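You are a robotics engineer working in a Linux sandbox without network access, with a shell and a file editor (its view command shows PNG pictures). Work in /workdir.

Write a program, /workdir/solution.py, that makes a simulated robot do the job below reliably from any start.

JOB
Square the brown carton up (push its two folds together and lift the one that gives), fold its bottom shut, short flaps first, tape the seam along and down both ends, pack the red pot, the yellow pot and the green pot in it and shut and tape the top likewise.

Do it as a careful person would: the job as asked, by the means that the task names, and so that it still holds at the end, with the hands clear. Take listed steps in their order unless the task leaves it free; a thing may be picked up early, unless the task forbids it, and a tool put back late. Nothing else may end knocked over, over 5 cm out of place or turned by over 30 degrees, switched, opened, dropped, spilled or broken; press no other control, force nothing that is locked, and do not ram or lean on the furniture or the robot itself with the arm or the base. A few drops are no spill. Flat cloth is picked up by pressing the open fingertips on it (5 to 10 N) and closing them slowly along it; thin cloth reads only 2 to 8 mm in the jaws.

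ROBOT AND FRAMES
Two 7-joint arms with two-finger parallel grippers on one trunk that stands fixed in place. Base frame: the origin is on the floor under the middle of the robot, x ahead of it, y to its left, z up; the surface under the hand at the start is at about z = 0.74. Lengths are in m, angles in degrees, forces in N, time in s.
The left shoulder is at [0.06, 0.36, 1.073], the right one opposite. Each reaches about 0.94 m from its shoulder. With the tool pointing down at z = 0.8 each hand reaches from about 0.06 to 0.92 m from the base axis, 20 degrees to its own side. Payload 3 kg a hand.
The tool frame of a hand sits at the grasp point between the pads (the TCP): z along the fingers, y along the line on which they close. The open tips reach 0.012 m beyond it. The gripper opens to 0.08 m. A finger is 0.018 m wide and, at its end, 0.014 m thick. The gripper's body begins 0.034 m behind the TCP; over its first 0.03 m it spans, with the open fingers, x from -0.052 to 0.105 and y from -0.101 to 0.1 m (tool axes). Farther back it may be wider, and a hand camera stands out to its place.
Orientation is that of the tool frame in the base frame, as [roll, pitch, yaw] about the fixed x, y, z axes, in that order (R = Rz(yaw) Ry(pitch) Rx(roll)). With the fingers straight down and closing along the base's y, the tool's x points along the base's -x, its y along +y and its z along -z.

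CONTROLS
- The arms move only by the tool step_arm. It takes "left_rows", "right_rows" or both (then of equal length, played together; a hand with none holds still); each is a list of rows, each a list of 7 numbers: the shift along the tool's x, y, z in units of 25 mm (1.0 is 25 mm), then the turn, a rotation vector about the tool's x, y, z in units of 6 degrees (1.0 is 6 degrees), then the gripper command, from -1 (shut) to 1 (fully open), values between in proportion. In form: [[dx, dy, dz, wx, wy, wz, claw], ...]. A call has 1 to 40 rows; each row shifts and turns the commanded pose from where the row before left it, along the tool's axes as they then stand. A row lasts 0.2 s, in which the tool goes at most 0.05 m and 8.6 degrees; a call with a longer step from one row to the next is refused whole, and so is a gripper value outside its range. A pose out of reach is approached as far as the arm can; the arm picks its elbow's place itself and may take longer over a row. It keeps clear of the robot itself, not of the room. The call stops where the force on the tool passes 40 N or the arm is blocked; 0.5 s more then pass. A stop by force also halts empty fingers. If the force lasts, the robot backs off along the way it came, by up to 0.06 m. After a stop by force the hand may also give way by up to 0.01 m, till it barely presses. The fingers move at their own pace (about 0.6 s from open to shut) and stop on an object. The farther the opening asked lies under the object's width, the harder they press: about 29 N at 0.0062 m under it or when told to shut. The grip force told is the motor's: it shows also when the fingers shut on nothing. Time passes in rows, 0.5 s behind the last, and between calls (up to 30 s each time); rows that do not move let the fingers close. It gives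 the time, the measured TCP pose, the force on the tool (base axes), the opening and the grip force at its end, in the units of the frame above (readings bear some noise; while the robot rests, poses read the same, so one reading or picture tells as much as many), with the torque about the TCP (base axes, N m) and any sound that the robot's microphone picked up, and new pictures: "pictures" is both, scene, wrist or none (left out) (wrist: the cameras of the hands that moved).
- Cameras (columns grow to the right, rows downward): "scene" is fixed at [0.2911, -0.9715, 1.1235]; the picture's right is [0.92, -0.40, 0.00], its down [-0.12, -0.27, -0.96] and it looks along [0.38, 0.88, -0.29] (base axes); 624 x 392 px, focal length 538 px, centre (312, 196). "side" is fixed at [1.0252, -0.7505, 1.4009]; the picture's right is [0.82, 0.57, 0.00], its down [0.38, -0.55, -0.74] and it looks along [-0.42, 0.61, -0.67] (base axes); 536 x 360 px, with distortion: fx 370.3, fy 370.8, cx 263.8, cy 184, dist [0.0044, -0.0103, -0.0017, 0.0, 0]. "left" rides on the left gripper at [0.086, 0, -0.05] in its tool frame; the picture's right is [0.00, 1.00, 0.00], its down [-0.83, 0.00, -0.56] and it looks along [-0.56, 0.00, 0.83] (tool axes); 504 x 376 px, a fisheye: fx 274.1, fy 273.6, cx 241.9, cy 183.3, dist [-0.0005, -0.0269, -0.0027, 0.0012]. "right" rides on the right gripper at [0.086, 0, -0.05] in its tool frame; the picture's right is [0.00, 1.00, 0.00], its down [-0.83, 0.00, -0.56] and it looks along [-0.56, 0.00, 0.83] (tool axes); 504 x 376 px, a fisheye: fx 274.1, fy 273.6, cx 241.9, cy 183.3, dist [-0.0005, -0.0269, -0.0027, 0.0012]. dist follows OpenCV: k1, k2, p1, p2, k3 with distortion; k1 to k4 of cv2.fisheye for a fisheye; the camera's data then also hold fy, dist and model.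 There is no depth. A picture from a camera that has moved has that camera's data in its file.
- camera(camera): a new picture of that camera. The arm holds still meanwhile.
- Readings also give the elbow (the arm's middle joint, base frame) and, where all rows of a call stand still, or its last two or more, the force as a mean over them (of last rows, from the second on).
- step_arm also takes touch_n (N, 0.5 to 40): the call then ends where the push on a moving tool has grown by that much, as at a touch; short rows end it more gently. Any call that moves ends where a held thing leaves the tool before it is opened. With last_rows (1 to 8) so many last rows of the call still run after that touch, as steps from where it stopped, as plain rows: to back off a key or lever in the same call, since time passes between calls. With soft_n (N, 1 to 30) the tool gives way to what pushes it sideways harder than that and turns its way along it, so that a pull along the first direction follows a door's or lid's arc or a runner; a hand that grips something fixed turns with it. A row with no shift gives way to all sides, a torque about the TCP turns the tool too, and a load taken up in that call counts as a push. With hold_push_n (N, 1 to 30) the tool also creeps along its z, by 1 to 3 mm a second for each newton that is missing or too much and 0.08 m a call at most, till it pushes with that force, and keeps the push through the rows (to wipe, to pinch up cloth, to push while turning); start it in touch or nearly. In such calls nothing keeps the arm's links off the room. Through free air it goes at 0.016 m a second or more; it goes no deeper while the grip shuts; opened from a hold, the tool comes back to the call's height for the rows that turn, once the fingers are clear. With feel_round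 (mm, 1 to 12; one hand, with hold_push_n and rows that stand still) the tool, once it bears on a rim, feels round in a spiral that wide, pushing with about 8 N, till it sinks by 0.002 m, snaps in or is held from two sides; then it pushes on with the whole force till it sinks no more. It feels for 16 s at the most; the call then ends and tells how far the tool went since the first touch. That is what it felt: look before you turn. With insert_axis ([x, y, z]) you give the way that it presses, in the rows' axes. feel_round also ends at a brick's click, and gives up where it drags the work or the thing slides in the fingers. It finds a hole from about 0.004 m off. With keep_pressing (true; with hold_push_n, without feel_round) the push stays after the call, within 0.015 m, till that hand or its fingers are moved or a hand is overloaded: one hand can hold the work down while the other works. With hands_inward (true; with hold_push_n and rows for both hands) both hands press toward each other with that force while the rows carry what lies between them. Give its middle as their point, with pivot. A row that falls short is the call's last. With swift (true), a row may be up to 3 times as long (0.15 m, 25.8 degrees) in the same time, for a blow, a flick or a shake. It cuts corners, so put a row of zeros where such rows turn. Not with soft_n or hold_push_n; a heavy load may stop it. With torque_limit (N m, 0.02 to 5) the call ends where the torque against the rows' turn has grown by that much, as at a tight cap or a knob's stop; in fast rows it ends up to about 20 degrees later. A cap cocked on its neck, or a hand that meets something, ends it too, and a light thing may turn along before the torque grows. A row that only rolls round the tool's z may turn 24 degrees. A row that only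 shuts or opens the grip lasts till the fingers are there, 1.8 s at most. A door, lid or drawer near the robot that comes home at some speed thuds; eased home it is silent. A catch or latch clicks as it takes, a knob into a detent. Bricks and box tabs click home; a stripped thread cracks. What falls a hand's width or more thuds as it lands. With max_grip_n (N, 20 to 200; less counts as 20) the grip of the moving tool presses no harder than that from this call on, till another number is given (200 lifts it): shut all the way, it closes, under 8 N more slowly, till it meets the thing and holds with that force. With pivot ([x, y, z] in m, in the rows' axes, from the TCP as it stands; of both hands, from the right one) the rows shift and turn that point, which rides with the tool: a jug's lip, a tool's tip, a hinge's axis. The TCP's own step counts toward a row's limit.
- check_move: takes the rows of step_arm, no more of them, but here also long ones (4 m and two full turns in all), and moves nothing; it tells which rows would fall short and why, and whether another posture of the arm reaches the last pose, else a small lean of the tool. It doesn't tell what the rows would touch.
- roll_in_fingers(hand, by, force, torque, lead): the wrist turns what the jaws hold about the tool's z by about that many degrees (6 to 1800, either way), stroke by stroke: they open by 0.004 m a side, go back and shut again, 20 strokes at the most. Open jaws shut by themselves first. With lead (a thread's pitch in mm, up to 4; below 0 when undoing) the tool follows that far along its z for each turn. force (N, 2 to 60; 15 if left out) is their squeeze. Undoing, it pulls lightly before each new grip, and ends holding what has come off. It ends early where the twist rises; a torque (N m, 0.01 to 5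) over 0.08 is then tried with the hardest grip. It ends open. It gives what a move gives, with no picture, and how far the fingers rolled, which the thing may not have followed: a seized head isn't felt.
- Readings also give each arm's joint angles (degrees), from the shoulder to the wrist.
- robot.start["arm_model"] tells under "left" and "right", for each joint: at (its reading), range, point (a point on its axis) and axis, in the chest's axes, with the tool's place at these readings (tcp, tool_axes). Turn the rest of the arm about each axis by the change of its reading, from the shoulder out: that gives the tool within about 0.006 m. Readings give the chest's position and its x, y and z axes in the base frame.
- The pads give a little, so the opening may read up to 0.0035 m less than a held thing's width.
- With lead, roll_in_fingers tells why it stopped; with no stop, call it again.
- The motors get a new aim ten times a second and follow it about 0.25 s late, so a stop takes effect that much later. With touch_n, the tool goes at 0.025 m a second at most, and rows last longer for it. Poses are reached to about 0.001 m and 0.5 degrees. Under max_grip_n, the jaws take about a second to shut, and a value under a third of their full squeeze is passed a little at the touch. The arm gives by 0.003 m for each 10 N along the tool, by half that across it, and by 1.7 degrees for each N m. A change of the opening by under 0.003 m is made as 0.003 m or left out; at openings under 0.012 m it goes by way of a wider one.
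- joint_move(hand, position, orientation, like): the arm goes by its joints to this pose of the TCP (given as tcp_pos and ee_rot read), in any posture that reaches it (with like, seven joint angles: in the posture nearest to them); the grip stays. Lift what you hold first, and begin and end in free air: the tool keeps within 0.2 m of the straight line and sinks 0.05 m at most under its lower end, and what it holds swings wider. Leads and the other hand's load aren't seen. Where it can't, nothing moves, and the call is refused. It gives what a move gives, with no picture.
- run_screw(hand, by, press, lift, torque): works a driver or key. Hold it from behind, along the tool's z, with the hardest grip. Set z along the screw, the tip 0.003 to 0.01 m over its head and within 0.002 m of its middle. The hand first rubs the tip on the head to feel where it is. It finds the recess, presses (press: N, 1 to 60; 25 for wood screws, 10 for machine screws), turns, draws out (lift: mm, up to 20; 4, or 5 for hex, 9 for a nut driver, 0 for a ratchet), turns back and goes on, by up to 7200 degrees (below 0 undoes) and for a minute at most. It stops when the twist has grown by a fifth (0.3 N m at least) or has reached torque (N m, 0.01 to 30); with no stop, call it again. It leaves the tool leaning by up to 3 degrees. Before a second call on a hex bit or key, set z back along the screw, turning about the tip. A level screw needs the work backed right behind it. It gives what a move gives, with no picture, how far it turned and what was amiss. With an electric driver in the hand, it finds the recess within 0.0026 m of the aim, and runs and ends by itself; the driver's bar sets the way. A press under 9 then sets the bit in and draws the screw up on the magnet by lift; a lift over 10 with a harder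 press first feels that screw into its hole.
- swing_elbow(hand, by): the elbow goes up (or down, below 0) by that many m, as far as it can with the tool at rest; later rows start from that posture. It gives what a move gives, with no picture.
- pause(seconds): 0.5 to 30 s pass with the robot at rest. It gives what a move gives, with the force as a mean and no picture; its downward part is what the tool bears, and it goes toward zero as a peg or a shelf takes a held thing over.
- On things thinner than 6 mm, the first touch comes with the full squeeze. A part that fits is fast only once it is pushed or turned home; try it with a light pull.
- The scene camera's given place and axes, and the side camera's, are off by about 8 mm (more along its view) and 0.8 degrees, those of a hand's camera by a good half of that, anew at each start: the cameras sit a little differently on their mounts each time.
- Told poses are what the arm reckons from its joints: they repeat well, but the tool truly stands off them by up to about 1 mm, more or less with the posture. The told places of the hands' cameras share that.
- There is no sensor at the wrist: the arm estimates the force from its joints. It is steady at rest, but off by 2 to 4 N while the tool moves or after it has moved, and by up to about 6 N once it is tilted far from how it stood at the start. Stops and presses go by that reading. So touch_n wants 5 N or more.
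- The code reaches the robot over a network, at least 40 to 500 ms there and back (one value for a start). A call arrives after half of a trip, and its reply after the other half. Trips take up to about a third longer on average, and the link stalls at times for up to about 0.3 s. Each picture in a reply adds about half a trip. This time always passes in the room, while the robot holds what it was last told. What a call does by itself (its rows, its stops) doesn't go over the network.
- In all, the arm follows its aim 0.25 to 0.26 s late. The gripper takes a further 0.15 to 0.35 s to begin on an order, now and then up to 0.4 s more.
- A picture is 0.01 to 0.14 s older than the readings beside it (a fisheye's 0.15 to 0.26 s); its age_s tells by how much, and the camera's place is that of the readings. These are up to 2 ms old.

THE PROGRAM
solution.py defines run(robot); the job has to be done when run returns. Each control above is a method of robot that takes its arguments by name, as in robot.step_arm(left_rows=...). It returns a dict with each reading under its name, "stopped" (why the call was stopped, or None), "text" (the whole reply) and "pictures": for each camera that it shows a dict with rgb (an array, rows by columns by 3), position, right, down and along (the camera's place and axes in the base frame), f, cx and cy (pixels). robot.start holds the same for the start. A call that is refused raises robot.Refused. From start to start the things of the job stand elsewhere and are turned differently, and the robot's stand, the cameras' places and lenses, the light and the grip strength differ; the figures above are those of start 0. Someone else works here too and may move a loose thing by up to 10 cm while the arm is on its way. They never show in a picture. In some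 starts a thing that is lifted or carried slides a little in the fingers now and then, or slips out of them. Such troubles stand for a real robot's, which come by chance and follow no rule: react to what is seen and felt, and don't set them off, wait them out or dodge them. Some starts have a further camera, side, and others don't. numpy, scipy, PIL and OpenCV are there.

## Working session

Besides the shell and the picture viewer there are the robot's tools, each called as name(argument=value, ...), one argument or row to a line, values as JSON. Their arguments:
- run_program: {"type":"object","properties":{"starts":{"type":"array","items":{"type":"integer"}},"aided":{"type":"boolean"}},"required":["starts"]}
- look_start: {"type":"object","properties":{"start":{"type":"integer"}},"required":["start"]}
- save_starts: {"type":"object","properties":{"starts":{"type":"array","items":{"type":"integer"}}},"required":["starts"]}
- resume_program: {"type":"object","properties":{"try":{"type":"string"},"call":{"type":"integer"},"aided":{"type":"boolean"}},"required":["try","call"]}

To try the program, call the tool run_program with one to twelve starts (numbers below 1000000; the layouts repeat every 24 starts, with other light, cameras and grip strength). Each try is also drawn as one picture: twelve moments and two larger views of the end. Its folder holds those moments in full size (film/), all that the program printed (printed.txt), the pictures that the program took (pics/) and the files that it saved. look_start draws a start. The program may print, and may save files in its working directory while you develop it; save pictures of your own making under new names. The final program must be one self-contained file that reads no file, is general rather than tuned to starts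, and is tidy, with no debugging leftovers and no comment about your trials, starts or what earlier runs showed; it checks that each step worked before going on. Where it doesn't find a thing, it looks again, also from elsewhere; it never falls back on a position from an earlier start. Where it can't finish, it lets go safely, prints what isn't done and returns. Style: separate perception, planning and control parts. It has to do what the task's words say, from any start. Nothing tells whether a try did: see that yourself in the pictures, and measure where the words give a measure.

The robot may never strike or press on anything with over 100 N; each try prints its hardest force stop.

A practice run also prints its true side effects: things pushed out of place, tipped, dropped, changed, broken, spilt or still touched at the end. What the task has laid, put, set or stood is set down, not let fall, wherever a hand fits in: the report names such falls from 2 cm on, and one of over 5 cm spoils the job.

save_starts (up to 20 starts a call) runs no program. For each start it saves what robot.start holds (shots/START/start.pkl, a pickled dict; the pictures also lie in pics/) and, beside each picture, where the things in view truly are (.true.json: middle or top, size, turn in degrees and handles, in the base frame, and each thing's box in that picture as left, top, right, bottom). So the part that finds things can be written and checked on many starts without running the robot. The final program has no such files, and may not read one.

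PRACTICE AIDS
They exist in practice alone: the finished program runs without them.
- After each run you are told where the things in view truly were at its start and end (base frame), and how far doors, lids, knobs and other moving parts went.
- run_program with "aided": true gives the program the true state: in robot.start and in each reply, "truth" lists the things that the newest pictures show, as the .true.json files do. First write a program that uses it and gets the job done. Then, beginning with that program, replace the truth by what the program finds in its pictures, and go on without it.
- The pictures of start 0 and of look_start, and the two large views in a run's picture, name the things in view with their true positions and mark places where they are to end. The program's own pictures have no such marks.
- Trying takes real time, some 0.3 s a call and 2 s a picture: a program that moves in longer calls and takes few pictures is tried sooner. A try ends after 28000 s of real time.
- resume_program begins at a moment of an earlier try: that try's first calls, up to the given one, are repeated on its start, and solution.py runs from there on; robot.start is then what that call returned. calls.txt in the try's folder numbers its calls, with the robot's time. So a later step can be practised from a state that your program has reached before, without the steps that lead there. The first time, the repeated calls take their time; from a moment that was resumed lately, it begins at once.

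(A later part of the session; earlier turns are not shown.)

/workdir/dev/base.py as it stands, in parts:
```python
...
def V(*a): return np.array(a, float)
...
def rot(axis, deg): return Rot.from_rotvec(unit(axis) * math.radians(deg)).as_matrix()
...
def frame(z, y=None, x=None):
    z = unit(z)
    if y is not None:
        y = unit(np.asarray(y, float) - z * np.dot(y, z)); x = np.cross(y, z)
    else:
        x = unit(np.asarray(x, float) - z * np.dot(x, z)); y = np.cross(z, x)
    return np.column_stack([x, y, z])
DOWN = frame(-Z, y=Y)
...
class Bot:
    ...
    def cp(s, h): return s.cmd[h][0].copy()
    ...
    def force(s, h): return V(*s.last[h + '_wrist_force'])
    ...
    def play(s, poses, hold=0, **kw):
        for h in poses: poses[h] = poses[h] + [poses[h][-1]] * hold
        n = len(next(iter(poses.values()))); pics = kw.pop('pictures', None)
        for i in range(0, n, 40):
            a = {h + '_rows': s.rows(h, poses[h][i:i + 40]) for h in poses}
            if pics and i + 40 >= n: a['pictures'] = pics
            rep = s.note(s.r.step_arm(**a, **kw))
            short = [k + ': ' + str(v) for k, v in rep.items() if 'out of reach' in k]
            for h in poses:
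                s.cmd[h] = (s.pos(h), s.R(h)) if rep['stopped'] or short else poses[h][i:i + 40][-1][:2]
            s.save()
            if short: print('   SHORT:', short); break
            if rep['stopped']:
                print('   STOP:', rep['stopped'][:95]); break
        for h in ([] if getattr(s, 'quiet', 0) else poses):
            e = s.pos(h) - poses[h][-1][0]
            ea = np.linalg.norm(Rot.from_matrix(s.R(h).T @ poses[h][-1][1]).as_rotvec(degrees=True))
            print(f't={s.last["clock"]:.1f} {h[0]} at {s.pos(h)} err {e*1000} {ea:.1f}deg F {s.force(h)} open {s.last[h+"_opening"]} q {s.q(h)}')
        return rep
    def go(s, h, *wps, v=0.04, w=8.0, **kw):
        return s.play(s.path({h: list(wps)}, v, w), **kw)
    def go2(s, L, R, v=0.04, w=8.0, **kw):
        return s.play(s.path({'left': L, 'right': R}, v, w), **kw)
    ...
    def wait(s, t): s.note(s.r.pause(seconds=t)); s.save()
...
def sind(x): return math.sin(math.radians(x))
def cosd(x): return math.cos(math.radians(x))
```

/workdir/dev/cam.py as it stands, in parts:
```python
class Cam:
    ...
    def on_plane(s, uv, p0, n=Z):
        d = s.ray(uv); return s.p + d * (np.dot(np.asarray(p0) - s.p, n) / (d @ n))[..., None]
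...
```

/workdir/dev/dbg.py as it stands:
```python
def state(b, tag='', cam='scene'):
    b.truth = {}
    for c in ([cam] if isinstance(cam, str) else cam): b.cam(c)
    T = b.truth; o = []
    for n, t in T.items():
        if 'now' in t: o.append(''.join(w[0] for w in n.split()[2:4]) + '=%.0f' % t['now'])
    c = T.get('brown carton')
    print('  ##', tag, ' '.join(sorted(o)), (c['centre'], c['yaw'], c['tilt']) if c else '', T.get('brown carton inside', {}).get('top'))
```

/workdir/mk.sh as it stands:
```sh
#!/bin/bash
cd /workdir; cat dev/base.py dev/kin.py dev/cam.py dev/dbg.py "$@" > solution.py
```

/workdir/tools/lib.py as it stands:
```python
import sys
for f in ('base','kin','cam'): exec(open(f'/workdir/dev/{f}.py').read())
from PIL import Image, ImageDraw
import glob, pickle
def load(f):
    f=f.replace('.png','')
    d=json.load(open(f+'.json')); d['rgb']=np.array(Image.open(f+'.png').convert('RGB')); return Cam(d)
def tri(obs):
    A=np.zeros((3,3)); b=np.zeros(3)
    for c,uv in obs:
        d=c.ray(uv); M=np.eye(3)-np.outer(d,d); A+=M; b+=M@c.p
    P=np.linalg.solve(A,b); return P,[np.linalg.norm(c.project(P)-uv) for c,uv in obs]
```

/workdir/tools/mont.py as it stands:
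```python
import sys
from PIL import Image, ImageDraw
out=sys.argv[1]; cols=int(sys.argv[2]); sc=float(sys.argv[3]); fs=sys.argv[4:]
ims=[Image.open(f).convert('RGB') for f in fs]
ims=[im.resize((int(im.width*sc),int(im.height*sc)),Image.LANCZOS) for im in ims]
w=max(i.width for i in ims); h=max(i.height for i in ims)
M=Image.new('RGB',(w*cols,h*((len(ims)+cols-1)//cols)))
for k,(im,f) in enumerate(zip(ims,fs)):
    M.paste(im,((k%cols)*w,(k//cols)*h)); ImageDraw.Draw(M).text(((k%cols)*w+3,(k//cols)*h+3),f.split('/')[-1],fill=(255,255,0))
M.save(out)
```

```bash
cd /workdir; for r in 008 009 010 013 014; do echo == $r; cut -c1-260 runs/${r}_start6/printed.txt | head -30; done; ls runs; python3 - <<'E'
import glob
for r in ('013','014'):
    s=open(f'/workdir/runs/{r}_start6/solution.py').read(); print(s[s.rindex('def run'):])
E
cat runs/013_start6/calls.txt | tr '\n' ';'
```

```text
== 008
t=6.7 l at [ 0.6202 -0.006   0.7563] err [0.2    0.4385 0.1019] 0.1deg F [-0.7 -0.4 -0.3] open 0.05 q [ 12.5  48.2  20.  104.    9.1  21.2 -73.3]
t=6.7 r at [ 0.6196 -0.4308  0.7546] err [-0.4     0.1768  0.6   ] 0.1deg F [0.1 0.3 1.7] open 0.05 q [-13.3  35.6   5.4 121.5  -7.6  23.4 -92. ]
t=8.6 l at [ 0.6203 -0.0211  0.7559] err [ 0.3     0.3385 -0.2981] 0.1deg F [-0.6  0.4 -0.9] open 0.05 q [ 14.2  49.1  19.5 102.1   8.7  21.8 -71.7]
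   STOP: stopped in row 28 (right hand): the force on the tool changed by as much as was asked; the commanded pose now lies on the row's line, as far along as the tool got
t=14.8 r at [ 0.6203 -0.4062  0.7553] err [  0.3    -10.2232   1.3   ] 0.1deg F [-0.1  0.4  0.8] open 0.05 q [-11.   35.3   5.5 121.9  -7.9  23.2 -89.3]
  ## touch bb=0 bw=178 fb=0 ft=0 lb=0 lt=0 lw=2 rb=-0 rt=-0 rw=2 ([0.621, -0.137, 0.742], -90.0, 0) [0.576, -0.137, 0.818]
off 0.009776849663771459 [-1.   0.3 -0.4] [-0.1  0.4  0.8]
t=17.1 r at [ 0.6196 -0.4039  0.7654] err [-0.4    -0.4861 -0.9945] 0.1deg F [-0.4  0.4 -0.7] open 0.05 q [-11.1  33.8   5.9 122.5  -7.7  24.2 -89.1]
  ## 10 bb=0 bt=0 bw=178 fb=0 ft=0 lb=0 lt=0 lw=2 rb=-0 rt=-0 rw=2 ([0.621, -0.136, 0.742], -90.0, 0) [0.576, -0.136, 0.818]
t=19.3 r at [ 0.6203 -0.3961  0.792 ] err [0.3    0.4564 0.0129] 0.1deg F [ 0.1 -0.4  0.3] open 0.05 q [-11.   30.1   6.7 123.6  -7.2  26.8 -88.8]
  ## 20 bb=0 bt=0 bw=178 fb=0 ft=0 lb=0 lt=0 lw=2 rb=-0 rt=-0 rw=2 ([0.621, -0.136, 0.742], -90.0, 0) [0.576, -0.136, 0.818]
t=21.9 r at [ 0.6195 -0.3705  0.8378] err [-0.5    -0.3381  0.0963] 0.3deg F [ 0.2 -0.3  0.2] open 0.05 q [ -9.5  23.7   8.1 125.3  -6.6  31.1 -86.5]
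  ## 40 bb=0 bt=0 bw=178 fb=0 ft=0 lb=0 lt=0 lw=2 rb=-0 rt=-0 rw=2 ([0.621, -0.136, 0.742], -90.0, 0) [0.576, -0.136, 0.818]
t=24.6 r at [ 0.6205 -0.3294  0.8719] err [0.5    0.3232 0.2641] 0.2deg F [-0.2  0.1 -0.1] open 0.05 q [ -7.   19.8  10.  124.9  -5.6  35.8 -83.1]
  ## 60 bb=0 bt=0 bw=178 fb=0 ft=0 lb=0 lt=0 lw=2 rb=-0 rt=-0 rw=2 ([0.621, -0.137, 0.742], -90.0, 0) [0.576, -0.137, 0.818]
t=28.2 r at [ 0.6199 -0.429   0.8719] err [-0.6  0.4  0. ] 0.2deg F [0.4 0.7 0.3] open 0.05 q [-14.8  20.    7.7 124.2  -4.3  36.1 -94.1]
  ## released bb=0 bw=178 fb=0 ft=0 lb=0 lt=0 lw=2 rb=-0 rt=-0 rw=2 ([0.621, -0.137, 0.742], -90.0, 0) [0.576, -0.137, 0.818]
  ## later bb=0 bw=178 fb=0 ft=0 lb=0 lt=0 lw=2 rb=-0 rt=-0 rw=2 ([0.621, -0.137, 0.742], -90.0, 0) [0.576, -0.137, 0.818]
== 009
  ## start bb=0 bt=0 bw=178 fb=0 ft=0 lb=0 lt=0 lw=2 rb=-0 rw=2 ([0.621, -0.137, 0.742], -90.0, 0) [0.576, -0.137, 0.818]
t=16.9 r at [ 0.6201 -0.4042  0.7553] err [-0.2 -1.1  0. ] 0.1deg F [ 0.  -2.6  0.5] open 0.05 q [-10.7  35.3   5.4 122.   -7.9  23.2 -89. ]
[-0.5  2.2  0.4]
t=19.2 r at [ 0.6207 -0.4018  0.7675] err [ 0.4    -0.9166 -0.8898] 0.1deg F [-0.1 -5.   0.5] open 0.05 q [-10.7  33.6   5.8 122.5  -7.8  24.4 -88.8]
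  ## 10 bb=0 bt=0 bw=178 fb=0 ft=0 lb=0 lt=0 lw=2 rb=-0 rw=2 ([0.621, -0.133, 0.745], -90.0, 2) [0.576, -0.131, 0.822]
[-0.9  3.7  1.6]
t=21.8 r at [ 0.6201 -0.3959  0.7944] err [-0.2    -1.8741  0.4177] 0.2deg F [ 0.5 -8.3  0.2] open 0.05 q [-10.7  29.7   6.5 123.7  -7.4  27.  -88.3]
  ## 20 bb=0 bt=0 bw=178 fb=0 ft=0 lb=0 lt=0 lw=2 rb=-0 rt=-0 rw=2 ([0.621, -0.129, 0.753], -90.0, 6) [0.577, -0.121, 0.83]
[-0.9  6.5  3.6]
t=25.4 r at [ 0.6206 -0.3729  0.8421] err [ 0.3    -5.2687  2.401 ] 0.3deg F [  0.  -19.5   4.8] open 0.05 q [-10.1  23.4   8.5 124.8  -6.   32.3 -86.9]
  ## 40 bb=0 bt=0 bw=178 fb=0 ft=0 lb=0 lt=0 lw=2 rb=-0 rt=-0 rw=2 ([0.622, -0.113, 0.767], -90.0, 14) [0.578, -0.095, 0.842]
[-0.5 13.  10.1]
   STOP: stopped in row 10 (right hand): the force on the tool passed its limit at 42 N (the readings are from after the stop); the commanded pose is now the measured one
t=28.4 r at [ 0.6213 -0.3482  0.8688] err [  1.     -21.0074  -4.8311] 0.8deg F [0.1 0.  1.4] open 0.05 q [ -8.   20.1   9.1 125.   -6.5  35.4 -83.7]
  ## 60 bb=0 bt=0 bw=178 fb=-0 ft=0 lb=0 lt=0 lw=2 rb=0 rt=0 rw=2 ([0.623, -0.089, 0.742], -90.0, 0) [0.578, -0.089, 0.819]
[-1.3 -0.1  1. ]
t=32.0 r at [ 0.6209 -0.4488  0.8689] err [-0.4 -0.6  0.1] 0.5deg F [-1.4  1.1 -0.7] open 0.05 q [-16.3  20.9   7.2 123.5  -4.5  35.9 -95.5]
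  ## released bt=0 bw=178 fb=-0 ft=0 lb=0 lt=0 lw=2 rb=0 rt=0 rw=2 ([0.623, -0.089, 0.742], -90.0, 0) [0.578, -0.089, 0.819]
  ## later bt=0 bw=178 fb=-0 ft=0 lb=0 lt=0 lw=2 rb=0 rt=0 rw=2 ([0.623, -0.089, 0.742], -90.0, 0) [0.578, -0.089, 0.819]
== 010
  ## trial (0, 0, 0.001, 0.001) bb=0 bt=0 bw=178 fb=0 lb=0 lt=0 lw=2 rb=-0 rt=-0 rw=2 ([0.62, -0.145, 0.742], -90.0, 0) [0.575, -0.145, 0.818]
   STOP: stopped in row 9 (right hand): the force on the tool changed by as much as was asked; the comma
gap 0.3877 [ 0.6201 -0.0256  0.7523] [ 0.6203 -0.4133  0.7532]
  ## dz 0.000 F [-1.5 15.1  2.2] [  0.1 -19.    1.4] gap 0.3870 bb=0 bt=0 bw=178 fb=0 ft=0 lb=0 lt=0 lw=2 rb=0 rt=-0 rw=2 ([0.62, -0.136, 0.742], -90.0, 0) [0.576, -0.136, 0.818]
  ## dz 0.003 F [-1.  32.6  5.1] [  0.5 -35.    1.1] gap 0.3869 bb=0 bt=0 bw=177 fb=0 ft=0 lb=0 lt=0 lw=3 rb=0 rt=-0 rw=3 ([0.621, -0.127, 0.742], -90.0, 0) [0.576, -0.127, 0.818]
  ## dz 0.006 F [-1.  34.4  5.5] [  1.1 -37.4   2. ] gap 0.3867 bb=0 bt=0 bw=176 fb=0 ft=0 lb=0 lt=0 lw=4 rb=0 rt=-0 rw=4 ([0.621, -0.126, 0.742], -90.0, 0) [0.576, -0.126, 0.818]
  ## dz 0.012 F [-0.9 35.1  5.9] [  1.8 -37.    1.9] gap 0.3861 bb=0 bt=0 bw=173 fb=0 ft=0 lb=0 lt=0 lw=7 rb=0 rt=-0 rw=7 ([0.62, -0.126, 0.742], -90.0, 0) [0.576, -0.126, 0.818]
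  ## dz 0.020 F [-0.8 34.9  5.7] [ -0.5 -33.7   4.3] gap 0.3846 bb=0 bt=0 bw=168 fb=0 ft=0 lb=0 lt=0 lw=12 rb=0 rt=-0 rw=12 ([0.62, -0.126, 0.742], -90.0, 0) [0.576, -0.126, 0.818]
  ## trial (15, 15, 0.003, 0.008) bt=0 bw=178 fb=0 ft=0 lb=0 lt=0 lw=2 rb=-0 rt=-0 rw=2 ([0.62, -0.126, 0.742], -90.0, 0) [0.575, -0.126, 0.818]
   STOP: stopped in row 6 (right hand): the force on the tool changed by as much as was asked; the comma
gap 0.3967 [ 0.6204 -0.0061  0.7542] [ 0.6232 -0.4028  0.7663]
  ## dz 0.000 F [0.3 4.  8.3] [  0.4 -11.8  13.9] gap 0.3891 bb=0 bt=0 bw=178 fb=0 ft=0 lb=0 lt=0 lw=2 rb=0 rt=0 rw=2 ([0.621, -0.125, 0.745], -90.0, 2) [0.577, -0.127, 0.822]
  ## dz 0.003 F [0.2 5.4 8.7] [-1.5 -8.  12.3] gap 0.3715 bb=0 bt=0 bw=178 fb=0 ft=0 lb=0 lt=0 lw=2 rb=0 rt=0 rw=2 ([0.621, -0.125, 0.745], -90.0, 2) [0.577, -0.127, 0.821]
  ## dz 0.006 F [1.3 4.2 4.3] [-0.1 -3.   5. ] gap 0.3548 bb=0 bt=0 bw=178 fb=0 ft=0 lb=0 lt=0 lw=2 rb=0 rt=0 rw=2 ([0.621, -0.126, 0.743], -90.0, 1) [0.576, -0.127, 0.82]
  ## dz 0.012 F [ 1.  -0.9  0.9] [0.8 0.9 0. ] gap 0.3364 bb=0 bt=0 bw=178 fb=0 ft=0 lb=0 lt=0 lw=2 rb=0 rt=0 rw=2 ([0.621, -0.128, 0.742], -90.0, 0) [0.576, -0.128, 0.818]
  ## dz 0.020 F [ 0.9 -0.9  0.9] [ 0.2 -0.3  0.4] gap 0.3205 bb=0 bt=0 bw=178 fb=0 ft=0 lb=0 lt=0 lw=2 rb=0 rt=0 rw=2 ([0.621, -0.128, 0.742], -90.0, 0) [0.576, -0.128, 0.818]
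  ## trial (-15, -15, 0.001, 0.001) bb=0 bt=0 bw=178 fb=0 ft=0 lb=0 lt=0 lw=2 rb=0 rt=0 rw=2 ([0.621, -0.128, 0.742], -90.0, 0) [0.576, -0.128, 0.818]
   STOP: stopped in row 8 (right hand): the force on the tool changed by as much as was asked; the comma
gap 0.3841 [ 0.6216 -0.0116  0.7571] [ 0.6212 -0.3957  0.7568]
  ## dz 0.000 F [-0.4 15.2  4.2] [  1.7 -19.3   1.8] gap 0.3827 bb=0 bt=0 bw=178 fb=0 ft=0 lb=0 lt=0 lw=2 rb=0 rt=0 rw=2 ([0.622, -0.12, 0.742], -90.0, 0) [0.577, -0.12, 0.818]
  ## dz 0.003 F [-1.7 32.9  9.2] [  1.6 -37.1   0.3] gap 0.3825 bb=0 bt=0 bw=178 fb=0 ft=0 lb=0 lt=0 lw=2 rb=0 rt=0 rw=2 ([0.623, -0.111, 0.743], -90.0, 1) [0.579, -0.11, 0.82]
   STOP: stopped in row 3 (right hand): the force on the tool passed its limit at 40 N (the readings are
  ## dz 0.006 F [-0.9 17.4  6. ] [  1.2 -21.5   1.9] gap 0.3813 bb=0 bt=0 bw=178 fb=0 ft=0 lb=-0 lt=0 lw=2 rb=0 rt=0 rw=2 ([0.624, -0.101, 0.742], -91.0, 0) [0.579, -0.101, 0.818]
  ## dz 0.012 F [-2.3 30.4  9.7] [  3.7 -34.6   1. ] gap 0.3806 bb=0 bt=0 bw=178 fb=0 ft=0 lb=-0 lt=0 lw=2 rb=0 rt=0 rw=2 ([0.625, -0.094, 0.743], -91.0, 1) [0.58, -0.092, 0.82]
  ## dz 0.020 F [-2.6 32.9 10.3] [  4.3 -37.5   1.6] gap 0.3801 bb=0 bt=0 bw=178 fb=0 ft=0 lb=-0 lt=0 lw=2 rb=0 rt=0 rw=2 ([0.625, -0.093, 0.746], -91.0, 2) [0.58, -0.089, 0.823]
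== 013
no cmd record
t=19.5 l at [ 0.6254 -0.0358  0.8612] err [0.8398 0.0868 1.1261] 0.3deg F [-1.8 -0.3  0.4] open 0.08 q [ 11.9  39.6  21.6 100.   23.3  37.7 -60.9]
t=21.6 r at [ 0.5648 -0.1097  0.9434] err [ 0.9163  0.3    -0.128 ] 0.5deg F [-0.8  0.3 -4.1] open 0.022 q [-10.   26.7  16.3 126.3  91.   81.3 -17. ]
t=24.4 r at [ 0.5652 -0.1091  0.9128] err [1.3163 0.9    4.272 ] 1.5deg F [-0.6  1.2  2.6] open 0.022 q [ -9.5  31.3  15.7 124.3  90.2  80.8 -21.5]
t=28.7 r at [ 0.4862 -0.1088  0.9122] err [2.3163 1.2    3.672 ] 1.6deg F [-0.3  2.7  3. ] open 0.022 q [-10.5  23.7  17.  138.4  92.8  81.8 -28.3]
t=31.1 r at [ 0.4854 -0.1093  0.9441] err [1.5163 0.7    0.572 ] 0.3deg F [-0.8  1.8 -6.3] open 0.022 q [-11.1  18.1  17.7 140.5  93.5  82.7 -23.1]
t=33.9 r at [ 0.7021 -0.1097  0.9702] err [ 1.1  0.3 -0.3] 0.3deg F [-0.5  2.  -6. ] open 0.022 q [-8.  40.5 15.2 98.2 86.2 80.1 42. ]
t=36.7 r at [ 0.7037 -0.1087  0.9455] err [ 2.7  1.3 10. ] 0.3deg F [ 1.1  1.5 18.2] open 0.022 q [-6.4 43.5 13.3 96.5 86.5 80.7 41. ]
t=41.0 r at [ 0.6245 -0.1079  0.9453] err [3.5 2.1 9.8] 0.2deg F [ 2.3  2.8 18.8] open 0.022 q [ -8.4  33.5  14.9 114.3  89.1  81.   33.1]
t=43.4 r at [ 0.6222 -0.1095  0.971 ] err [1.2 0.5 0.5] 0.1deg F [-1.   1.4 -6. ] open 0.022 q [ -9.   29.8  15.4 116.   89.3  81.2  35. ]
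t=45.7 r at [ 0.7869 -0.1104  0.9286] err [ 1.2231 -0.4     0.0815] 0.1deg F [-0.7  1.5 -3.9] open 0.022 q [-4.4 59.4 12.8 71.2 83.  81.2 80.3]
t=48.4 r at [ 0.7884 -0.109   0.9   ] err [2.7231 1.     6.4815] 1.6deg F [2.3 2.8 9. ] open 0.022 q [-4.  63.1 12.7 68.4 82.6 81.  81. ]
t=52.8 r at [ 0.7094 -0.1088  0.899 ] err [3.7231 1.2    5.4815] 1.8deg F [3.6 1.6 6.4] open 0.022 q [-5.8 49.9 12.8 92.5 85.8 80.5 70.2]
t=55.2 r at [ 0.7071 -0.1097  0.9282] err [ 1.4231  0.3    -0.3185] 0.2deg F [-1.1  2.2 -4.8] open 0.022 q [-6.5 46.  13.5 95.  86.2 80.6 70. ]
== 014
  ## 30 F [0.1 9.4 0.2] [ 0.3 -9.1  3.6] bb=0 bt=0 bw=147 fb=0 ft=0 lb=0 lt=0 lw=33 rb=-0 rt=-0 rw=33 ([0.621, -0.147, 0.742], -90.0, 0) [0.576, -0.147, 0.818]
  ## (60, 20, 0.004, 15) F [ 0.4  2.7 -1. ] [ 0.4 -3.1  1. ] bb=0 bt=0 bw=114 fb=0 ft=0 lb=0 lt=0 lw=66 rb=-0 rt=-0 rw=66 ([0.62, -0.148, 0.745], -90.0, 2) [0.576, -0.15, 0.822]
  ## (78, 20, 0.003, 25) F [-1.1  8.   5.3] [ 0.7 -5.8 -0.2] bb=0 bt=0 bw=94 fb=0 ft=0 lb=0 lt=0 lw=86 rb=-0 rt=-0 rw=86 ([0.621, -0.162, 0.742], -90.0, 0) [0.577, -0.161, 0.818]
  ## down F [0.9 7.6 4.3] [-3.  -5.4  7.9] bb=0 bt=0 bw=94 fb=0 ft=0 lb=0 lt=0 lw=86 rb=-0 rt=-0 rw=86 ([0.621, -0.162, 0.742], -90.0, 0) [0.577, -0.162, 0.818]
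  ## left off F [-1.  -0.8  0. ] [0.  0.  0.3] bb=0 bt=0 bw=146 fb=0 ft=0 lb=0 lt=0 lw=34 rb=-0 rt=-0 rw=34 ([0.621, -0.107, 0.742], -90.0, 0) [0.577, -0.108, 0.818]
   STOP: stopped in row 3 (left hand): the arm was blocked; the commanded pose is now the measured one
  ## (100, 42) F [-0.5 -1.4 -0.4] [-0.7 -1.4  1.3] bb=0 bt=0 bw=146 fb=0 ft=0 lb=0 lt=0 lw=34 rb=-0 rt=-0 rw=34 ([0.621, -0.107, 0.742], -90.0, 0) [0.577, -0.108, 0.818]
  ## (120, 50) F [-0.5 -1.4 -0.4] [-0.9 -1.2  0.3] bb=0 bt=0 bw=146 fb=0 ft=0 lb=0 lt=0 lw=34 rb=-0 rt=-0 rw=34 ([0.621, -0.107, 0.742], -90.0, 0) [0.577, -0.108, 0.818]
   SHORT: ['right hand out of reach, approached as far as the arm can: row 3 (row 3: the arm would meet the other arm; short by 0.007 m and 0.0 degrees)']
  ## (135, 50) F [-0.2 -1.8  0.2] [-0.9 -1.   1. ] bb=0 bt=0 bw=146 fb=0 ft=0 lb=0 lt=0 lw=34 rb=-0 rt=-0 rw=34 ([0.621, -0.107, 0.742], -90.0, 0) [0.577, -0.108, 0.818]
  ## released F [-0.1 -1.8  0.2] [-0.9  0.5 -0.5] bb=0 bt=0 bw=146 fb=0 ft=0 lb=0 lt=0 lw=34 rb=-0 rt=-0 rw=34 ([0.621, -0.107, 0.742], -90.0, 0) [0.577, -0.108, 0.818]
  ## later F [-0.2 -1.7  0.3] [ 0.   0.7 -0.8] bb=0 bt=0 bw=146 fb=0 ft=0 lb=0 lt=0 lw=34 rb=-0 rt=-0 rw=34 ([0.621, -0.107, 0.742], -90.0, 0) [0.577, -0.108, 0.818]
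003_start7
004_start17
005_start17
006_start17
007_start6
008_start6
009_start6
010_start6
011_start6
012_start6
013_start6
014_start6
015_start6
def run(robot):
    b = Bot(robot)
    for y, a, dz in [(-0.11, -45, 0.005), (-0.11, 0, 0.005), (-0.11, 30, 0.005)]:
        P = V(0.665, y, 0.7495 + 0.012)
        if a == -45: b.go('left', b.lookat('left', V(0.62,-0.11,0.77), V(0.6, 0.06, 0.87), Z+Y))
        b.go('right', gun_pose(P + 0.03*Z, -X, Z, a), v=0.03, w=6)
        b.go('right', gun_pose(P - dz*Z, -X, Z, a), v=0.008, hold=5)
        rep = b.go('right', gun_pose(P - dz*Z - 0.08*X, -X, Z, a), v=0.005, hold=2)
        b.cam('left')
        rep = b.go('right', gun_pose(P + 0.03*Z - 0.08*X, -X, Z, a), v=0.008, hold=2)
        b.cam('left')

def run(robot):
    b = Bot(robot); b.quiet = True
    c = b.truth['brown carton']; C = V(*c['centre']); C[2] = 0.74
    a = rot(Z, c['yaw']) @ X
    LF = C - 0.11*a + 0.003*Z; H = C + 0.11*a + 0.003*Z
    def left(t, sq, up=0):
        R = frame(-Z*cosd(t) + a*sind(t), x=-a)
        return (LF + (sq - 0.002*sind(t)/sind(20))*a - 0.0015*Z + 0.018*sind(t)*Z + 0.009*R[:,0] - 0.012*R[:,2] + up*Z, R, 0.05)
    def right(th, phi, sq, dn=0, up=0):
        R = frame(-Z*cosd(phi) + a*sind(phi), x=a)
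        P = H + 0.15*(a*cosd(th) + Z*sind(th)) + 0.003*Z
        return (P + 0.009*R[:,0] - 0.002*R[:,2] - sq*a + (up - dn)*Z, R, 0.05)
    b.go2([left(0, -0.012, 0.05), left(0, -0.012)], [right(2, 0, -0.012, up=0.05), right(2, 0, -0.012)], hold=1, v=0.03)
    W = [(2, 0, 0.0, 0), (2, 0, 0.015, 0), (6, 0, 0.015, 0), (12, 0, 0.014, 0), (20, 0, 0.008, 0), (30, 0, 0.005, 0)]
    b.go2([left(t, sq) for th, t, sq, ph in W], [right(th, ph, sq) for th, t, sq, ph in W], v=0.004, hold=1)
    def rep(tag): state(b, '%s F %s %s' % (tag, b.force('left'), b.force('right')))
    rep(30)
    for W in [[(40, 5, 0.004, 5), (50, 12, 0.004, 10), (60, 20, 0.004, 15)], [(70, 20, 0.004, 20), (78, 20, 0.003, 25)]]:
        b.go2([left(t, sq) for th, t, sq, ph in W], [right(th, ph, sq) for th, t, sq, ph in W], v=0.008, w=3, hold=1)
        rep(W[-1])
    b.go('right', right(78, 28, 0.003, 0.004), v=0.004, hold=1); rep('down')
    b.go('left', left(20, -0.01), left(20, -0.03, 0.02), v=0.005); rep('left off')
    b.go('left', left(20, -0.12, 0.12), v=0.04)
    for W in [[(85, 33), (90, 36), (100, 42)], [(110, 46), (120, 50)], [(128, 50), (135, 50)]]:
        b.go('right', *[right(th, ph, 0.001, 0.004) for th, ph in W], v=0.008, w=3, hold=1); rep(W[-1])
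    b.go('right', *[right(th, 50, 0, 0.002) for th in (125, 115, 105, 95)], right(90, 50, -0.01, up=0.03), v=0.008, hold=1); rep('released')
    b.wait(10); rep('later')

1 0.1 s camera;2 0.4 s camera;3 2.7 s step_arm;4 5.3 s step_arm;5 7.7 s step_arm;6 11.2 s step_arm;7 16.8 s step_arm;8 19.5 s step_arm;9 21.6 s step_arm;10 24.4 s step_arm;11 28.7 s step_arm;12 28.9 s camera;13 31.1 s step_arm;14 31.3 s camera;15 33.9 s step_arm;16 36.7 s step_arm;17 41.0 s step_arm;18 41.2 s camera;19 43.4 s step_arm;20 43.6 s camera;21 45.7 s step_arm;22 48.4 s step_arm;23 52.8 s step_arm;24 53.0 s camera;25 55.2 s step_arm;26 55.4 s camera;
```

```bash
cd /workdir; cat runs/014_start6/calls.txt | tr '\n' ';'; cat > dev/e8.py <<'E'
def run(robot):
    b = Bot(robot); b.quiet = True
    def rep(tag): state(b, '%s F %s %s' % (tag, b.force('left'), b.force('right')))
    rep('start')
    for i in range(4):
        b.wait(30); print(b.last['left_mean force'], b.last['right_mean force'])
    a = -Y
    b.go('right', (b.cp('right') + 0.12*a, None), v=0.008, hold=2); rep('released')
    b.wait(30); rep('later')
E
./mk.sh dev/e8.py
```

```text
1 3.7 s step_arm;2 10.1 s step_arm;3 10.3 s camera;4 13.7 s step_arm;5 14.0 s camera;6 16.4 s step_arm;7 16.6 s camera;8 17.9 s step_arm;9 18.1 s camera;10 20.8 s step_arm;11 20.9 s camera;12 22.3 s step_arm;13 25.0 s step_arm;14 25.2 s camera;15 27.9 s step_arm;16 28.1 s camera;17 30.1 s step_arm;18 30.3 s camera;19 35.0 s step_arm;20 35.2 s camera;21 46.0 s pause;22 46.2 s camera;
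```

resume_program(
  try="014_start6",
  call=7,
  aided=true,
)

```text
start 6: the program ran to its end; ended at 175 s after 9 calls; force stops 0; side effects: none; picture: runs/016_start6/film.png
truly, at the start (base frame, m): brown carton middle [0.62, -0.145, 0.742], turned -90.0 degrees; red pot middle [0.74, 0.18, 0.76], turned 10.0 degrees; brown carton inside top [0.575, -0.145, 0.818], turned -90.0 degrees; yellow pot middle [0.798, 0.011, 0.76], turned -132.0 degrees; green pot middle [0.5, 0.101, 0.76], turned 128.0 degrees; brown carton back wall middle [0.62, -0.295, 0.751], turned to 178.0 degrees (shut 90.0, open 0.0); brown carton back top flap middle [0.709, -0.295, 0.751], turned to 0.0 degrees (shut 90.0, open 0.0); brown carton right wall middle [0.62, -0.33, 0.744], turned to 2.0 degrees (shut 90.0, open 0.0); brown carton back bottom flap middle [0.531, -0.295, 0.751], turned to 0.0 degrees (shut 90.0, open 0.0); brown carton right top flap middle [0.705, -0.33, 0.744], turned to -0.0 degrees (shut 90.0, open 0.0); brown carton right bottom flap middle [0.535, -0.33, 0.744], turned to -0.0 degrees (shut 90.0, open 0.0); brown carton left wall middle [0.62, -0.11, 0.748], turned to 2.0 degrees (shut 90.0, open 0.0); brown carton front top flap middle [0.709, -0.145, 0.742], turned to 0.0 degrees (shut 90.0, open 0.0); brown carton front bottom flap middle [0.531, -0.145, 0.742], turned to 0.0 degrees (shut 90.0, open 0.0); brown carton left top flap middle [0.705, -0.11, 0.748], turned to 0.0 degrees (shut 90.0, open 0.0); brown carton left bottom flap middle [0.535, -0.11, 0.748], turned to 0.0 degrees (shut 90.0, open 0.0)
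truly, at the end (base frame, m): brown carton middle [0.621, -0.148, 0.742], turned -90.0 degrees; red pot middle [0.74, 0.18, 0.76], turned 10.0 degrees; brown carton inside top [0.576, -0.148, 0.818], turned -90.0 degrees; yellow pot middle [0.798, 0.011, 0.76], turned -132.0 degrees; green pot middle [0.5, 0.101, 0.76], turned 128.0 degrees; brown carton left wall middle [0.621, -0.095, 0.793], turned to 40.0 degrees (shut 90.0, open 0.0); brown carton left bottom flap middle [0.536, -0.095, 0.793], turned to 0.0 degrees (shut 90.0, open 0.0); brown carton left top flap middle [0.705, -0.094, 0.793], turned to 0.0 degrees (shut 90.0, open 0.0); brown carton right wall middle [0.621, -0.317, 0.791], turned to 40.0 degrees (shut 90.0, open 0.0); brown carton front bottom flap middle [0.532, -0.149, 0.742], turned to 0.1 degrees (shut 90.0, open 0.0); brown carton front top flap middle [0.709, -0.148, 0.742], turned to 0.1 degrees (shut 90.0, open 0.0); brown carton back wall middle [0.621, -0.263, 0.842], turned to 140.0 degrees (shut 90.0, open 0.0); brown carton right bottom flap middle [0.536, -0.317, 0.79], turned to -0.0 degrees (shut 90.0, open 0.0); brown carton right top flap middle [0.706, -0.317, 0.79], turned to -0.0 degrees (shut 90.0, open 0.0); brown carton back bottom flap middle [0.532, -0.263, 0.842], turned to 0.0 degrees (shut 90.0, open 0.0); brown carton back top flap middle [0.71, -0.263, 0.842], turned to 0.0 degrees (shut 90.0, open 0.0)
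truly, parts that move: brown carton back wall turns from 90 (shut) to 0 (open) degrees: 178 at the start, 91.7 to 178 on the way, 140 at the end; brown carton back top flap turns from 90 (shut) to 0 (open) degrees: 0 at the start, 0 to 0 on the way, 0 at the end; brown carton right wall turns from 90 (shut) to 0 (open) degrees: 2 at the start, 2 to 88.3 on the way, 40 at the end; brown carton back bottom flap turns from 90 (shut) to 0 (open) degrees: 0 at the start, 0 to 0 on the way, 0 at the end; brown carton right top flap turns from 90 (shut) to 0 (open) degrees: -0 at the start, -0 to -0 on the way, -0 at the end; brown carton right bottom flap turns from 90 (shut) to 0 (open) degrees: -0 at the start, -0 to -0 on the way, -0 at the end; brown carton left wall turns from 90 (shut) to 0 (open) degrees: 2 at the start, 2 to 88.3 on the way, 40 at the end; brown carton front top flap turns from 90 (shut) to 0 (open) degrees: 0 at the start, 0 to 0.2 on the way, 0.1 at the end
no cmd record
  ## start F [-0.4  7.6  4.9] [ 0.2 -5.6 -0.1] bb=0 bt=0 bw=94 fb=0 ft=0 lb=0 lt=0 lw=86 rb=-0 rt=-0 rw=86 ([0.621, -0.162, 0.742], -90.0, 0) [0.577, -0.161, 0.818]
[-0.1, 6.96, 4.41] [0.16, -5.05, 0.28]
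[0.06, 5.88, 3.94] [0.23, -4.21, 0.3]
[0.07, 5.17, 3.48] [0.33, -3.76, 0.4]
[-0.17, 4.84, 3.18] [0.36, -3.46, 0.63]
  ## released F [-0.4  0.6  1.6] [0.  1.2 1.5] bb=0 bt=0 bw=140 fb=0 ft=0 lb=0 lt=0 lw=40 rb=-0 rt=-0 rw=40 ([0.621, -0.148, 0.742], -90.0, 0) [0.576, -0.148, 0.818]
  ## later F [-0.5  0.6  1.5] [0.  1.3 1.4] bb=0 bt=0 bw=140 fb=0 ft=0 lb=0 lt=0 lw=40 rb=-0 rt=-0 rw=40 ([0.621, -0.148, 0.742], -90.0, 0) [0.576, -0.148, 0.818]
```

```bash
cd /workdir; ls runs/014_start6/film runs/014_start6/pics | tr '\n' ' '; python3 tools/mont.py v/a.png 3 0.8 runs/014_start6/pics/0{09,11,14}_scene.png shots/6/pics/000_{side,left,right}.png
```

```text
runs/014_start6/film: 00_0s.png 01_10s.png 02_10s.png 03_17s.png 04_18s.png 05_21s.png 06_25s.png 07_28s.png 08_30s.png 09_46s.png 10_46s.png 11_46s.png  runs/014_start6/pics: 000_left.json 000_left.png 000_right.json 000_right.png 000_scene.json 000_scene.png 000_side.json 000_side.png 004_scene.json 004_scene.png 006_scene.json 006_scene.png 008_scene.json 008_scene.png 010_scene.json 010_scene.png 012_scene.json 012_scene.png 015_scene.json 015_scene.png 017_scene.json 017_scene.png 019_scene.json 019_scene.png 021_scene.json 021_scene.png 024_scene.json 024_scene.png Traceback (most recent call last):
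  File "/workdir/tools/mont.py", line 4, in <module>
    ims=[Image.open(f).convert('RGB') for f in fs]
         ~~~~~~~~~~^^^
    fp = builtins.open(filename, "rb")
FileNotFoundError: [Errno 2] No such file or directory: 'runs/014_start6/pics/009_scene.png'
```

View /workdir/v/a.png

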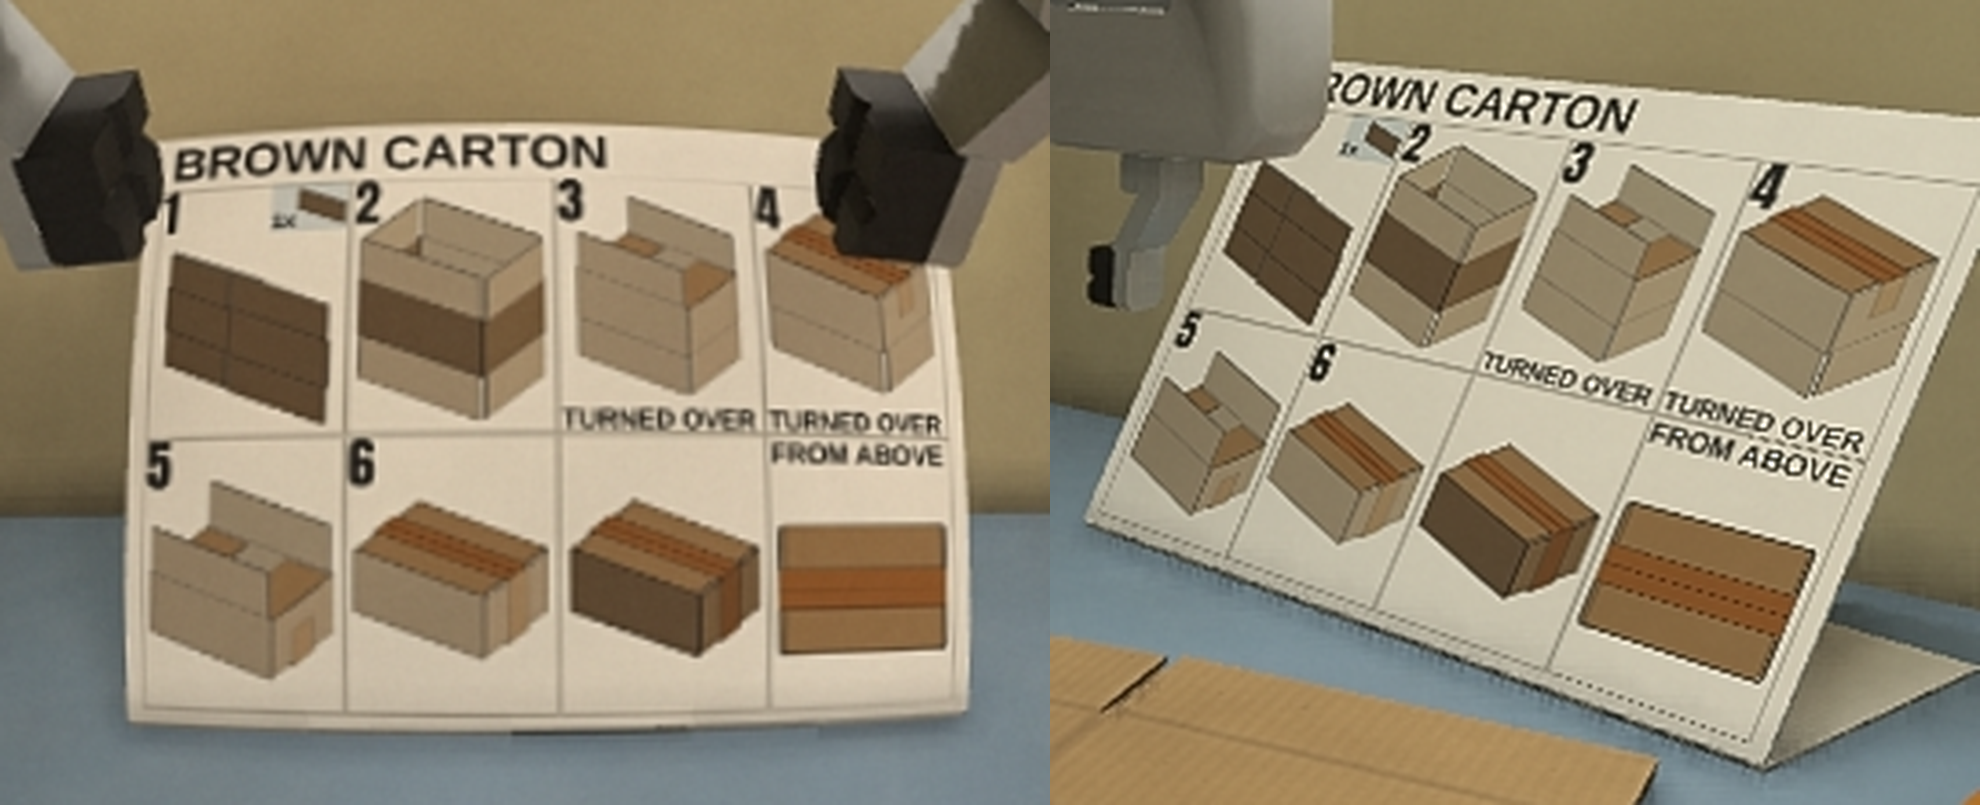

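```bash
cd /workdir; python3 tools/mont.py v/a.png 3 0.8 runs/014_start6/pics/0{10,12,15}_scene.png shots/6/pics/000_{side,left,right}.png
```

```text
(no output)
```

View /workdir/v/a.png

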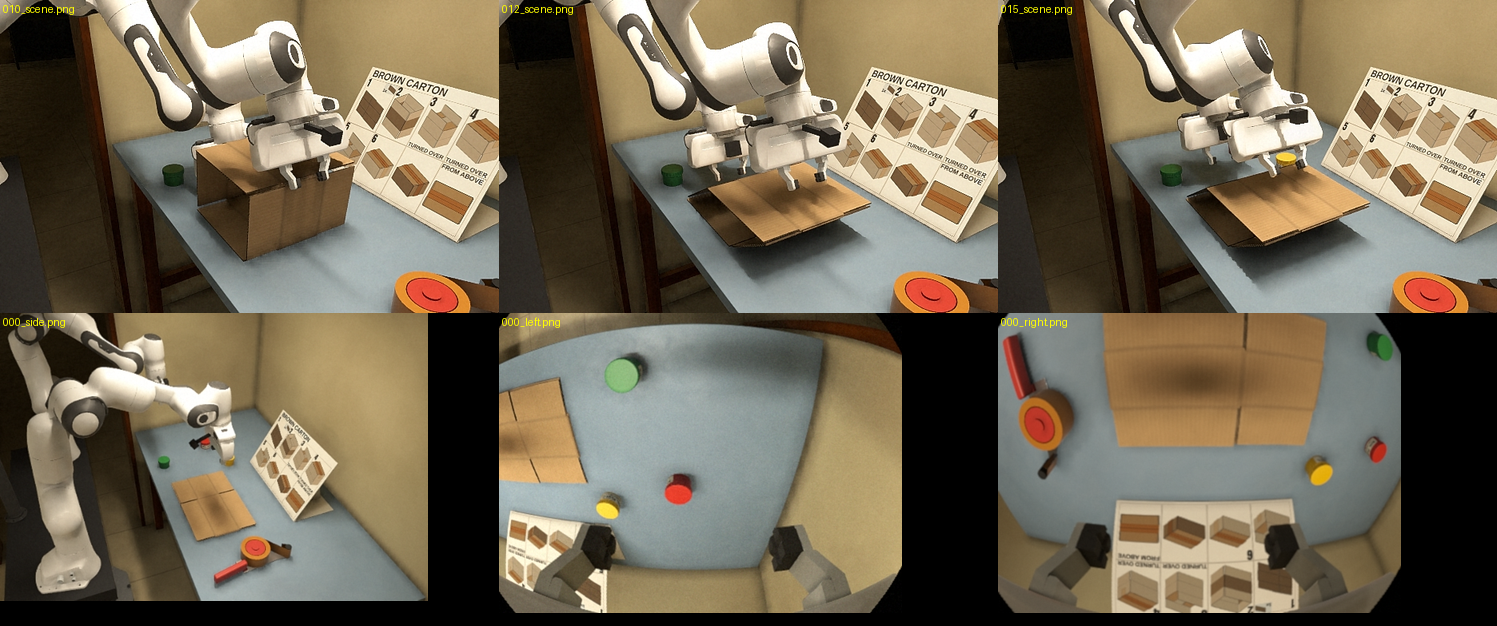

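```bash
cd /workdir; cat > /tmp/t.py <<'E'
exec(open('/workdir/tools/lib.py').read())
c=load('shots/6/pics/000_left')
for uv in [(405,36),(325,318),(150,318),(200,15),(10,60)]: print(uv,c.on_plane(V(*uv),V(0,0,0.74)))
import json
for r in ('014','015'):
  for l in open(f'runs/{r}_start6/cmd.jsonl'): print(r,l[:75])
E
python3 /tmp/t.py | awk '!s[$0]++' | head -60
```

```text
(405, 36) [0.4299 0.4422 0.74  ]
(325, 318) [1.1557 0.453  0.74  ]
(150, 318) [ 1.1611 -0.0582  0.74  ]
(200, 15) [0.4279 0.1589 0.74  ]
(10, 60) [ 0.4303 -0.1804  0.74  ]
014 3.7 [0.6193, -0.0139, 0.754] [0.6193, -0.426, 0.753]|{"grip": {"left": 0.25
014 10.1 [0.6208, -0.0267, 0.7531] [0.6202, -0.3923, 0.8251]|{"grip": {"left": 
014 13.7 [0.62, -0.0244, 0.7559] [0.6196, -0.3342, 0.8812]|{"grip": {"left": 0.
014 16.4 [0.6213, -0.0212, 0.7588] [0.6198, -0.2921, 0.8985]|{"grip": {"left": 
014 17.9 [0.6213, -0.0214, 0.7588] [0.6201, -0.2918, 0.8986]|{"grip": {"left": 
014 20.8 [0.6194, 0.0094, 0.7764] [0.6203, -0.2894, 0.8954]|{"grip": {"left": 0
014 22.3 [0.6182, 0.0368, 0.8097] [0.6202, -0.2892, 0.895]|{"grip": {"left": 0.
014 25.0 [0.6193, 0.0375, 0.8106] [0.6201, -0.2325, 0.8975]|{"grip": {"left": 0
014 27.9 [0.6193, 0.0375, 0.8106] [0.6205, -0.1825, 0.8803]|{"grip": {"left": 0
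014 30.1 [0.6193, 0.0375, 0.8105] [0.6203, -0.1713, 0.8725]|{"grip": {"left": 0
014 35.0 [0.6192, 0.0374, 0.8105] [0.62, -0.2686, 0.934]|{"grip": {"left": 0.25
014 46.0 [0.6192, 0.0375, 0.8105] [0.6198, -0.269, 0.9341]|{"grip": {"left": 0.
015 2.7 [0.4992, 0.1009, 0.7648] [0.6293, -0.2682, 1.0434]|{"grip": {"left": 1,
015 4.8 [0.4994, 0.1011, 0.7647] [0.6293, -0.2681, 1.0433]|{"grip": {"left": -1
015 7.1 [0.4989, 0.3, 0.7647] [0.6294, -0.268, 1.0432]|{"grip": {"left": -1.0, 
015 9.3 [0.499, 0.2998, 0.7647] [0.6294, -0.2681, 1.0432]|{"grip": {"left": 1.0
015 10.8 [0.4993, 0.2999, 0.91] [0.6296, -0.2679, 1.043]|{"grip": {"left": 1.0,
015 14.5 [0.6194, -0.0138, 0.7527] [0.6195, -0.3778, 0.7598]|{"grip": {"left": 
015 17.4 [0.623, -0.0268, 0.7525] [0.6211, -0.3654, 0.7722]|{"grip": {"left": 0
015 21.8 [0.6223, -0.0204, 0.7523] [0.621, -0.3536, 0.8305]|{"grip": {"left": 0
015 23.9 [0.6229, -0.0118, 0.7526] [0.6234, -0.3416, 0.8567]|{"grip": {"left": 
015 27.6 [0.6221, -0.0089, 0.754] [0.6239, -0.2736, 0.8987]|{"grip": {"left": 0
015 30.1 [0.6189, 0.0069, 0.7731] [0.6238, -0.2738, 0.8984]|{"grip": {"left": 0
015 31.4 [0.6179, 0.0093, 0.7737] [0.6231, -0.273, 0.898]|{"grip": {"left": 0.2
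015 33.3 [0.6174, 0.0165, 0.7669] [0.6242, -0.2542, 0.9038]|{"grip": {"left": 0
015 35.0 [0.6158, 0.0206, 0.7616] [0.6241, -0.2474, 0.9026]|{"grip": {"left": 0
015 36.4 [0.6142, 0.0249, 0.7568] [0.6248, -0.2426, 0.9013]|{"grip": {"left": 0
015 38.4 [0.6147, 0.0302, 0.7548] [0.6269, -0.2338, 0.9014]|{"grip": {"left": 0
015 49.4 [0.6147, 0.0301, 0.7548] [0.6267, -0.2337, 0.9016]|{"grip": {"left": 0
```

```bash
cd /workdir
sed -i "s/print('   STOP:', rep\['stopped'\]\[:95\]); break/print('   STOP:', rep['stopped'][:95], [(h, s.pos(h), s.q(h)) for h in poses]); break/" dev/base.py
cat > dev/e9.py <<'E'
def run(robot):
    b = Bot(robot); b.quiet = True
    c = b.truth['brown carton']; C = V(*c['centre']); C[2] = 0.74
    a = rot(Z, c['yaw']) @ X
    gp = V(*b.truth['green pot']['centre']); to = V(0.5, 0.3, 0.76)
    b.go('left', (gp + 0.1*Z, DOWN), (gp + 0.005*Z, DOWN), hold=1); b.go('left', (None, None, 0), hold=4)
    b.go('left', (gp + 0.015*Z, DOWN), (to + 0.015*Z, DOWN), (to + 0.005*Z, DOWN), hold=1); b.go('left', (None, None, 0.08), hold=4); b.go('left', (to + 0.15*Z, DOWN))
    LF = C - 0.11*a + 0.003*Z; H = C + 0.11*a + 0.003*Z
    def left(t, sq, up=0):
        R = frame(-Z*cosd(t) + a*sind(t), x=-a)
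        return (LF + (sq - 0.002*sind(t)/sind(20))*a - 0.0015*Z + 0.018*sind(t)*Z + 0.009*R[:,0] - 0.012*R[:,2] + up*Z, R, 0.05)
    def side(th, sq, up=0):
        R = frame(-Z, x=a)
        P = H + 0.15*(a*cosd(th) + Z*max(0, sind(th) - 0.035))
        return (P + 0.009*a + 0.0105*Z - sq*a + up*Z, R, 0.05)
    def vee(th, psi, sq, dn=0, up=0):
        R = frame(-Z*cosd(psi) - a*sind(psi), y=-a)
        top = H + 0.15*(a*cosd(th) + Z*sind(th)) + 0.003*Z
        depth = 0.08*sind(psi)
        out = 0.003*sind(th) - depth*min(math.tan(math.radians(psi)), math.tan(math.radians(90 - th)))
        tip = top - depth*Z + out*a
        return (tip + 0.04*R[:,1] - 0.012*R[:,2] - sq*a + (up - dn)*Z, R, 0.08)
    def rep(tag): state(b, '%s F %s %s' % (tag, b.force('left'), b.force('right')))
    b.go2([left(0, -0.012, 0.05), left(0, -0.012)], [side(2, -0.012, up=0.05), side(2, -0.012)], hold=1, v=0.03)
    W = [(2, 0.0), (2, 0.015), (6, 0.015), (12, 0.014), (20, 0.008), (30, 0.005), (45, 0.004), (55, 0.003)]
    b.go2([left(0, sq) for th, sq in W], [side(th, sq) for th, sq in W], v=0.005, hold=1); rep('55')
    b.go('right', side(45, 0), side(30, 0), side(15, 0), side(15, -0.02), side(15, -0.02, 0.05), v=0.012); rep('rest')
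    b.go('right', vee(17, 15, -0.015, up=0.04), vee(17, 15, -0.015, up=0.004), hold=1); rep('vee')
    for W in [[(17, 0, 0.002, -0.004), (30, 0, 0.003, -0.002), (40, 5, 0.003, 0), (50, 12, 0.003, 0), (60, 20, 0.003, 0.001)], [(70, 20, 0.002, 0.003), (82, 20, 0.002, 0.006)]]:
        b.go2([left(t, sq) for th, t, sq, dn in W], [vee(th, 15, sq, dn) for th, t, sq, dn in W], v=0.008, w=3, hold=1)
        rep(W[-1])
    b.go('left', left(20, -0.01, 0.002), left(20, -0.03, 0.02), v=0.005); rep('left off')
    b.go('left', left(0, -0.06, 0.06), left(0, -0.2, 0.2), v=0.03)
    for W in [[90, 100], [110, 120], [130, 140]]:
        b.go('right', *[vee(th, 15, 0.001, 0.005) for th in W], v=0.008, w=3, hold=1); rep(W[-1])
    b.go('right', *[vee(th, 15, 0, 0.002) for th in (130, 120, 110, 100, 90, 80, 70)], vee(60, 15, -0.02, up=0.04), v=0.008, hold=1); rep('released')
E
./mk.sh dev/e9.py
```

```text
(no output)
```

resume_program(
  try="015_start6",
  call=0,
  aided=true,
)

```text
refused: call: 1 to 27 in that try
```

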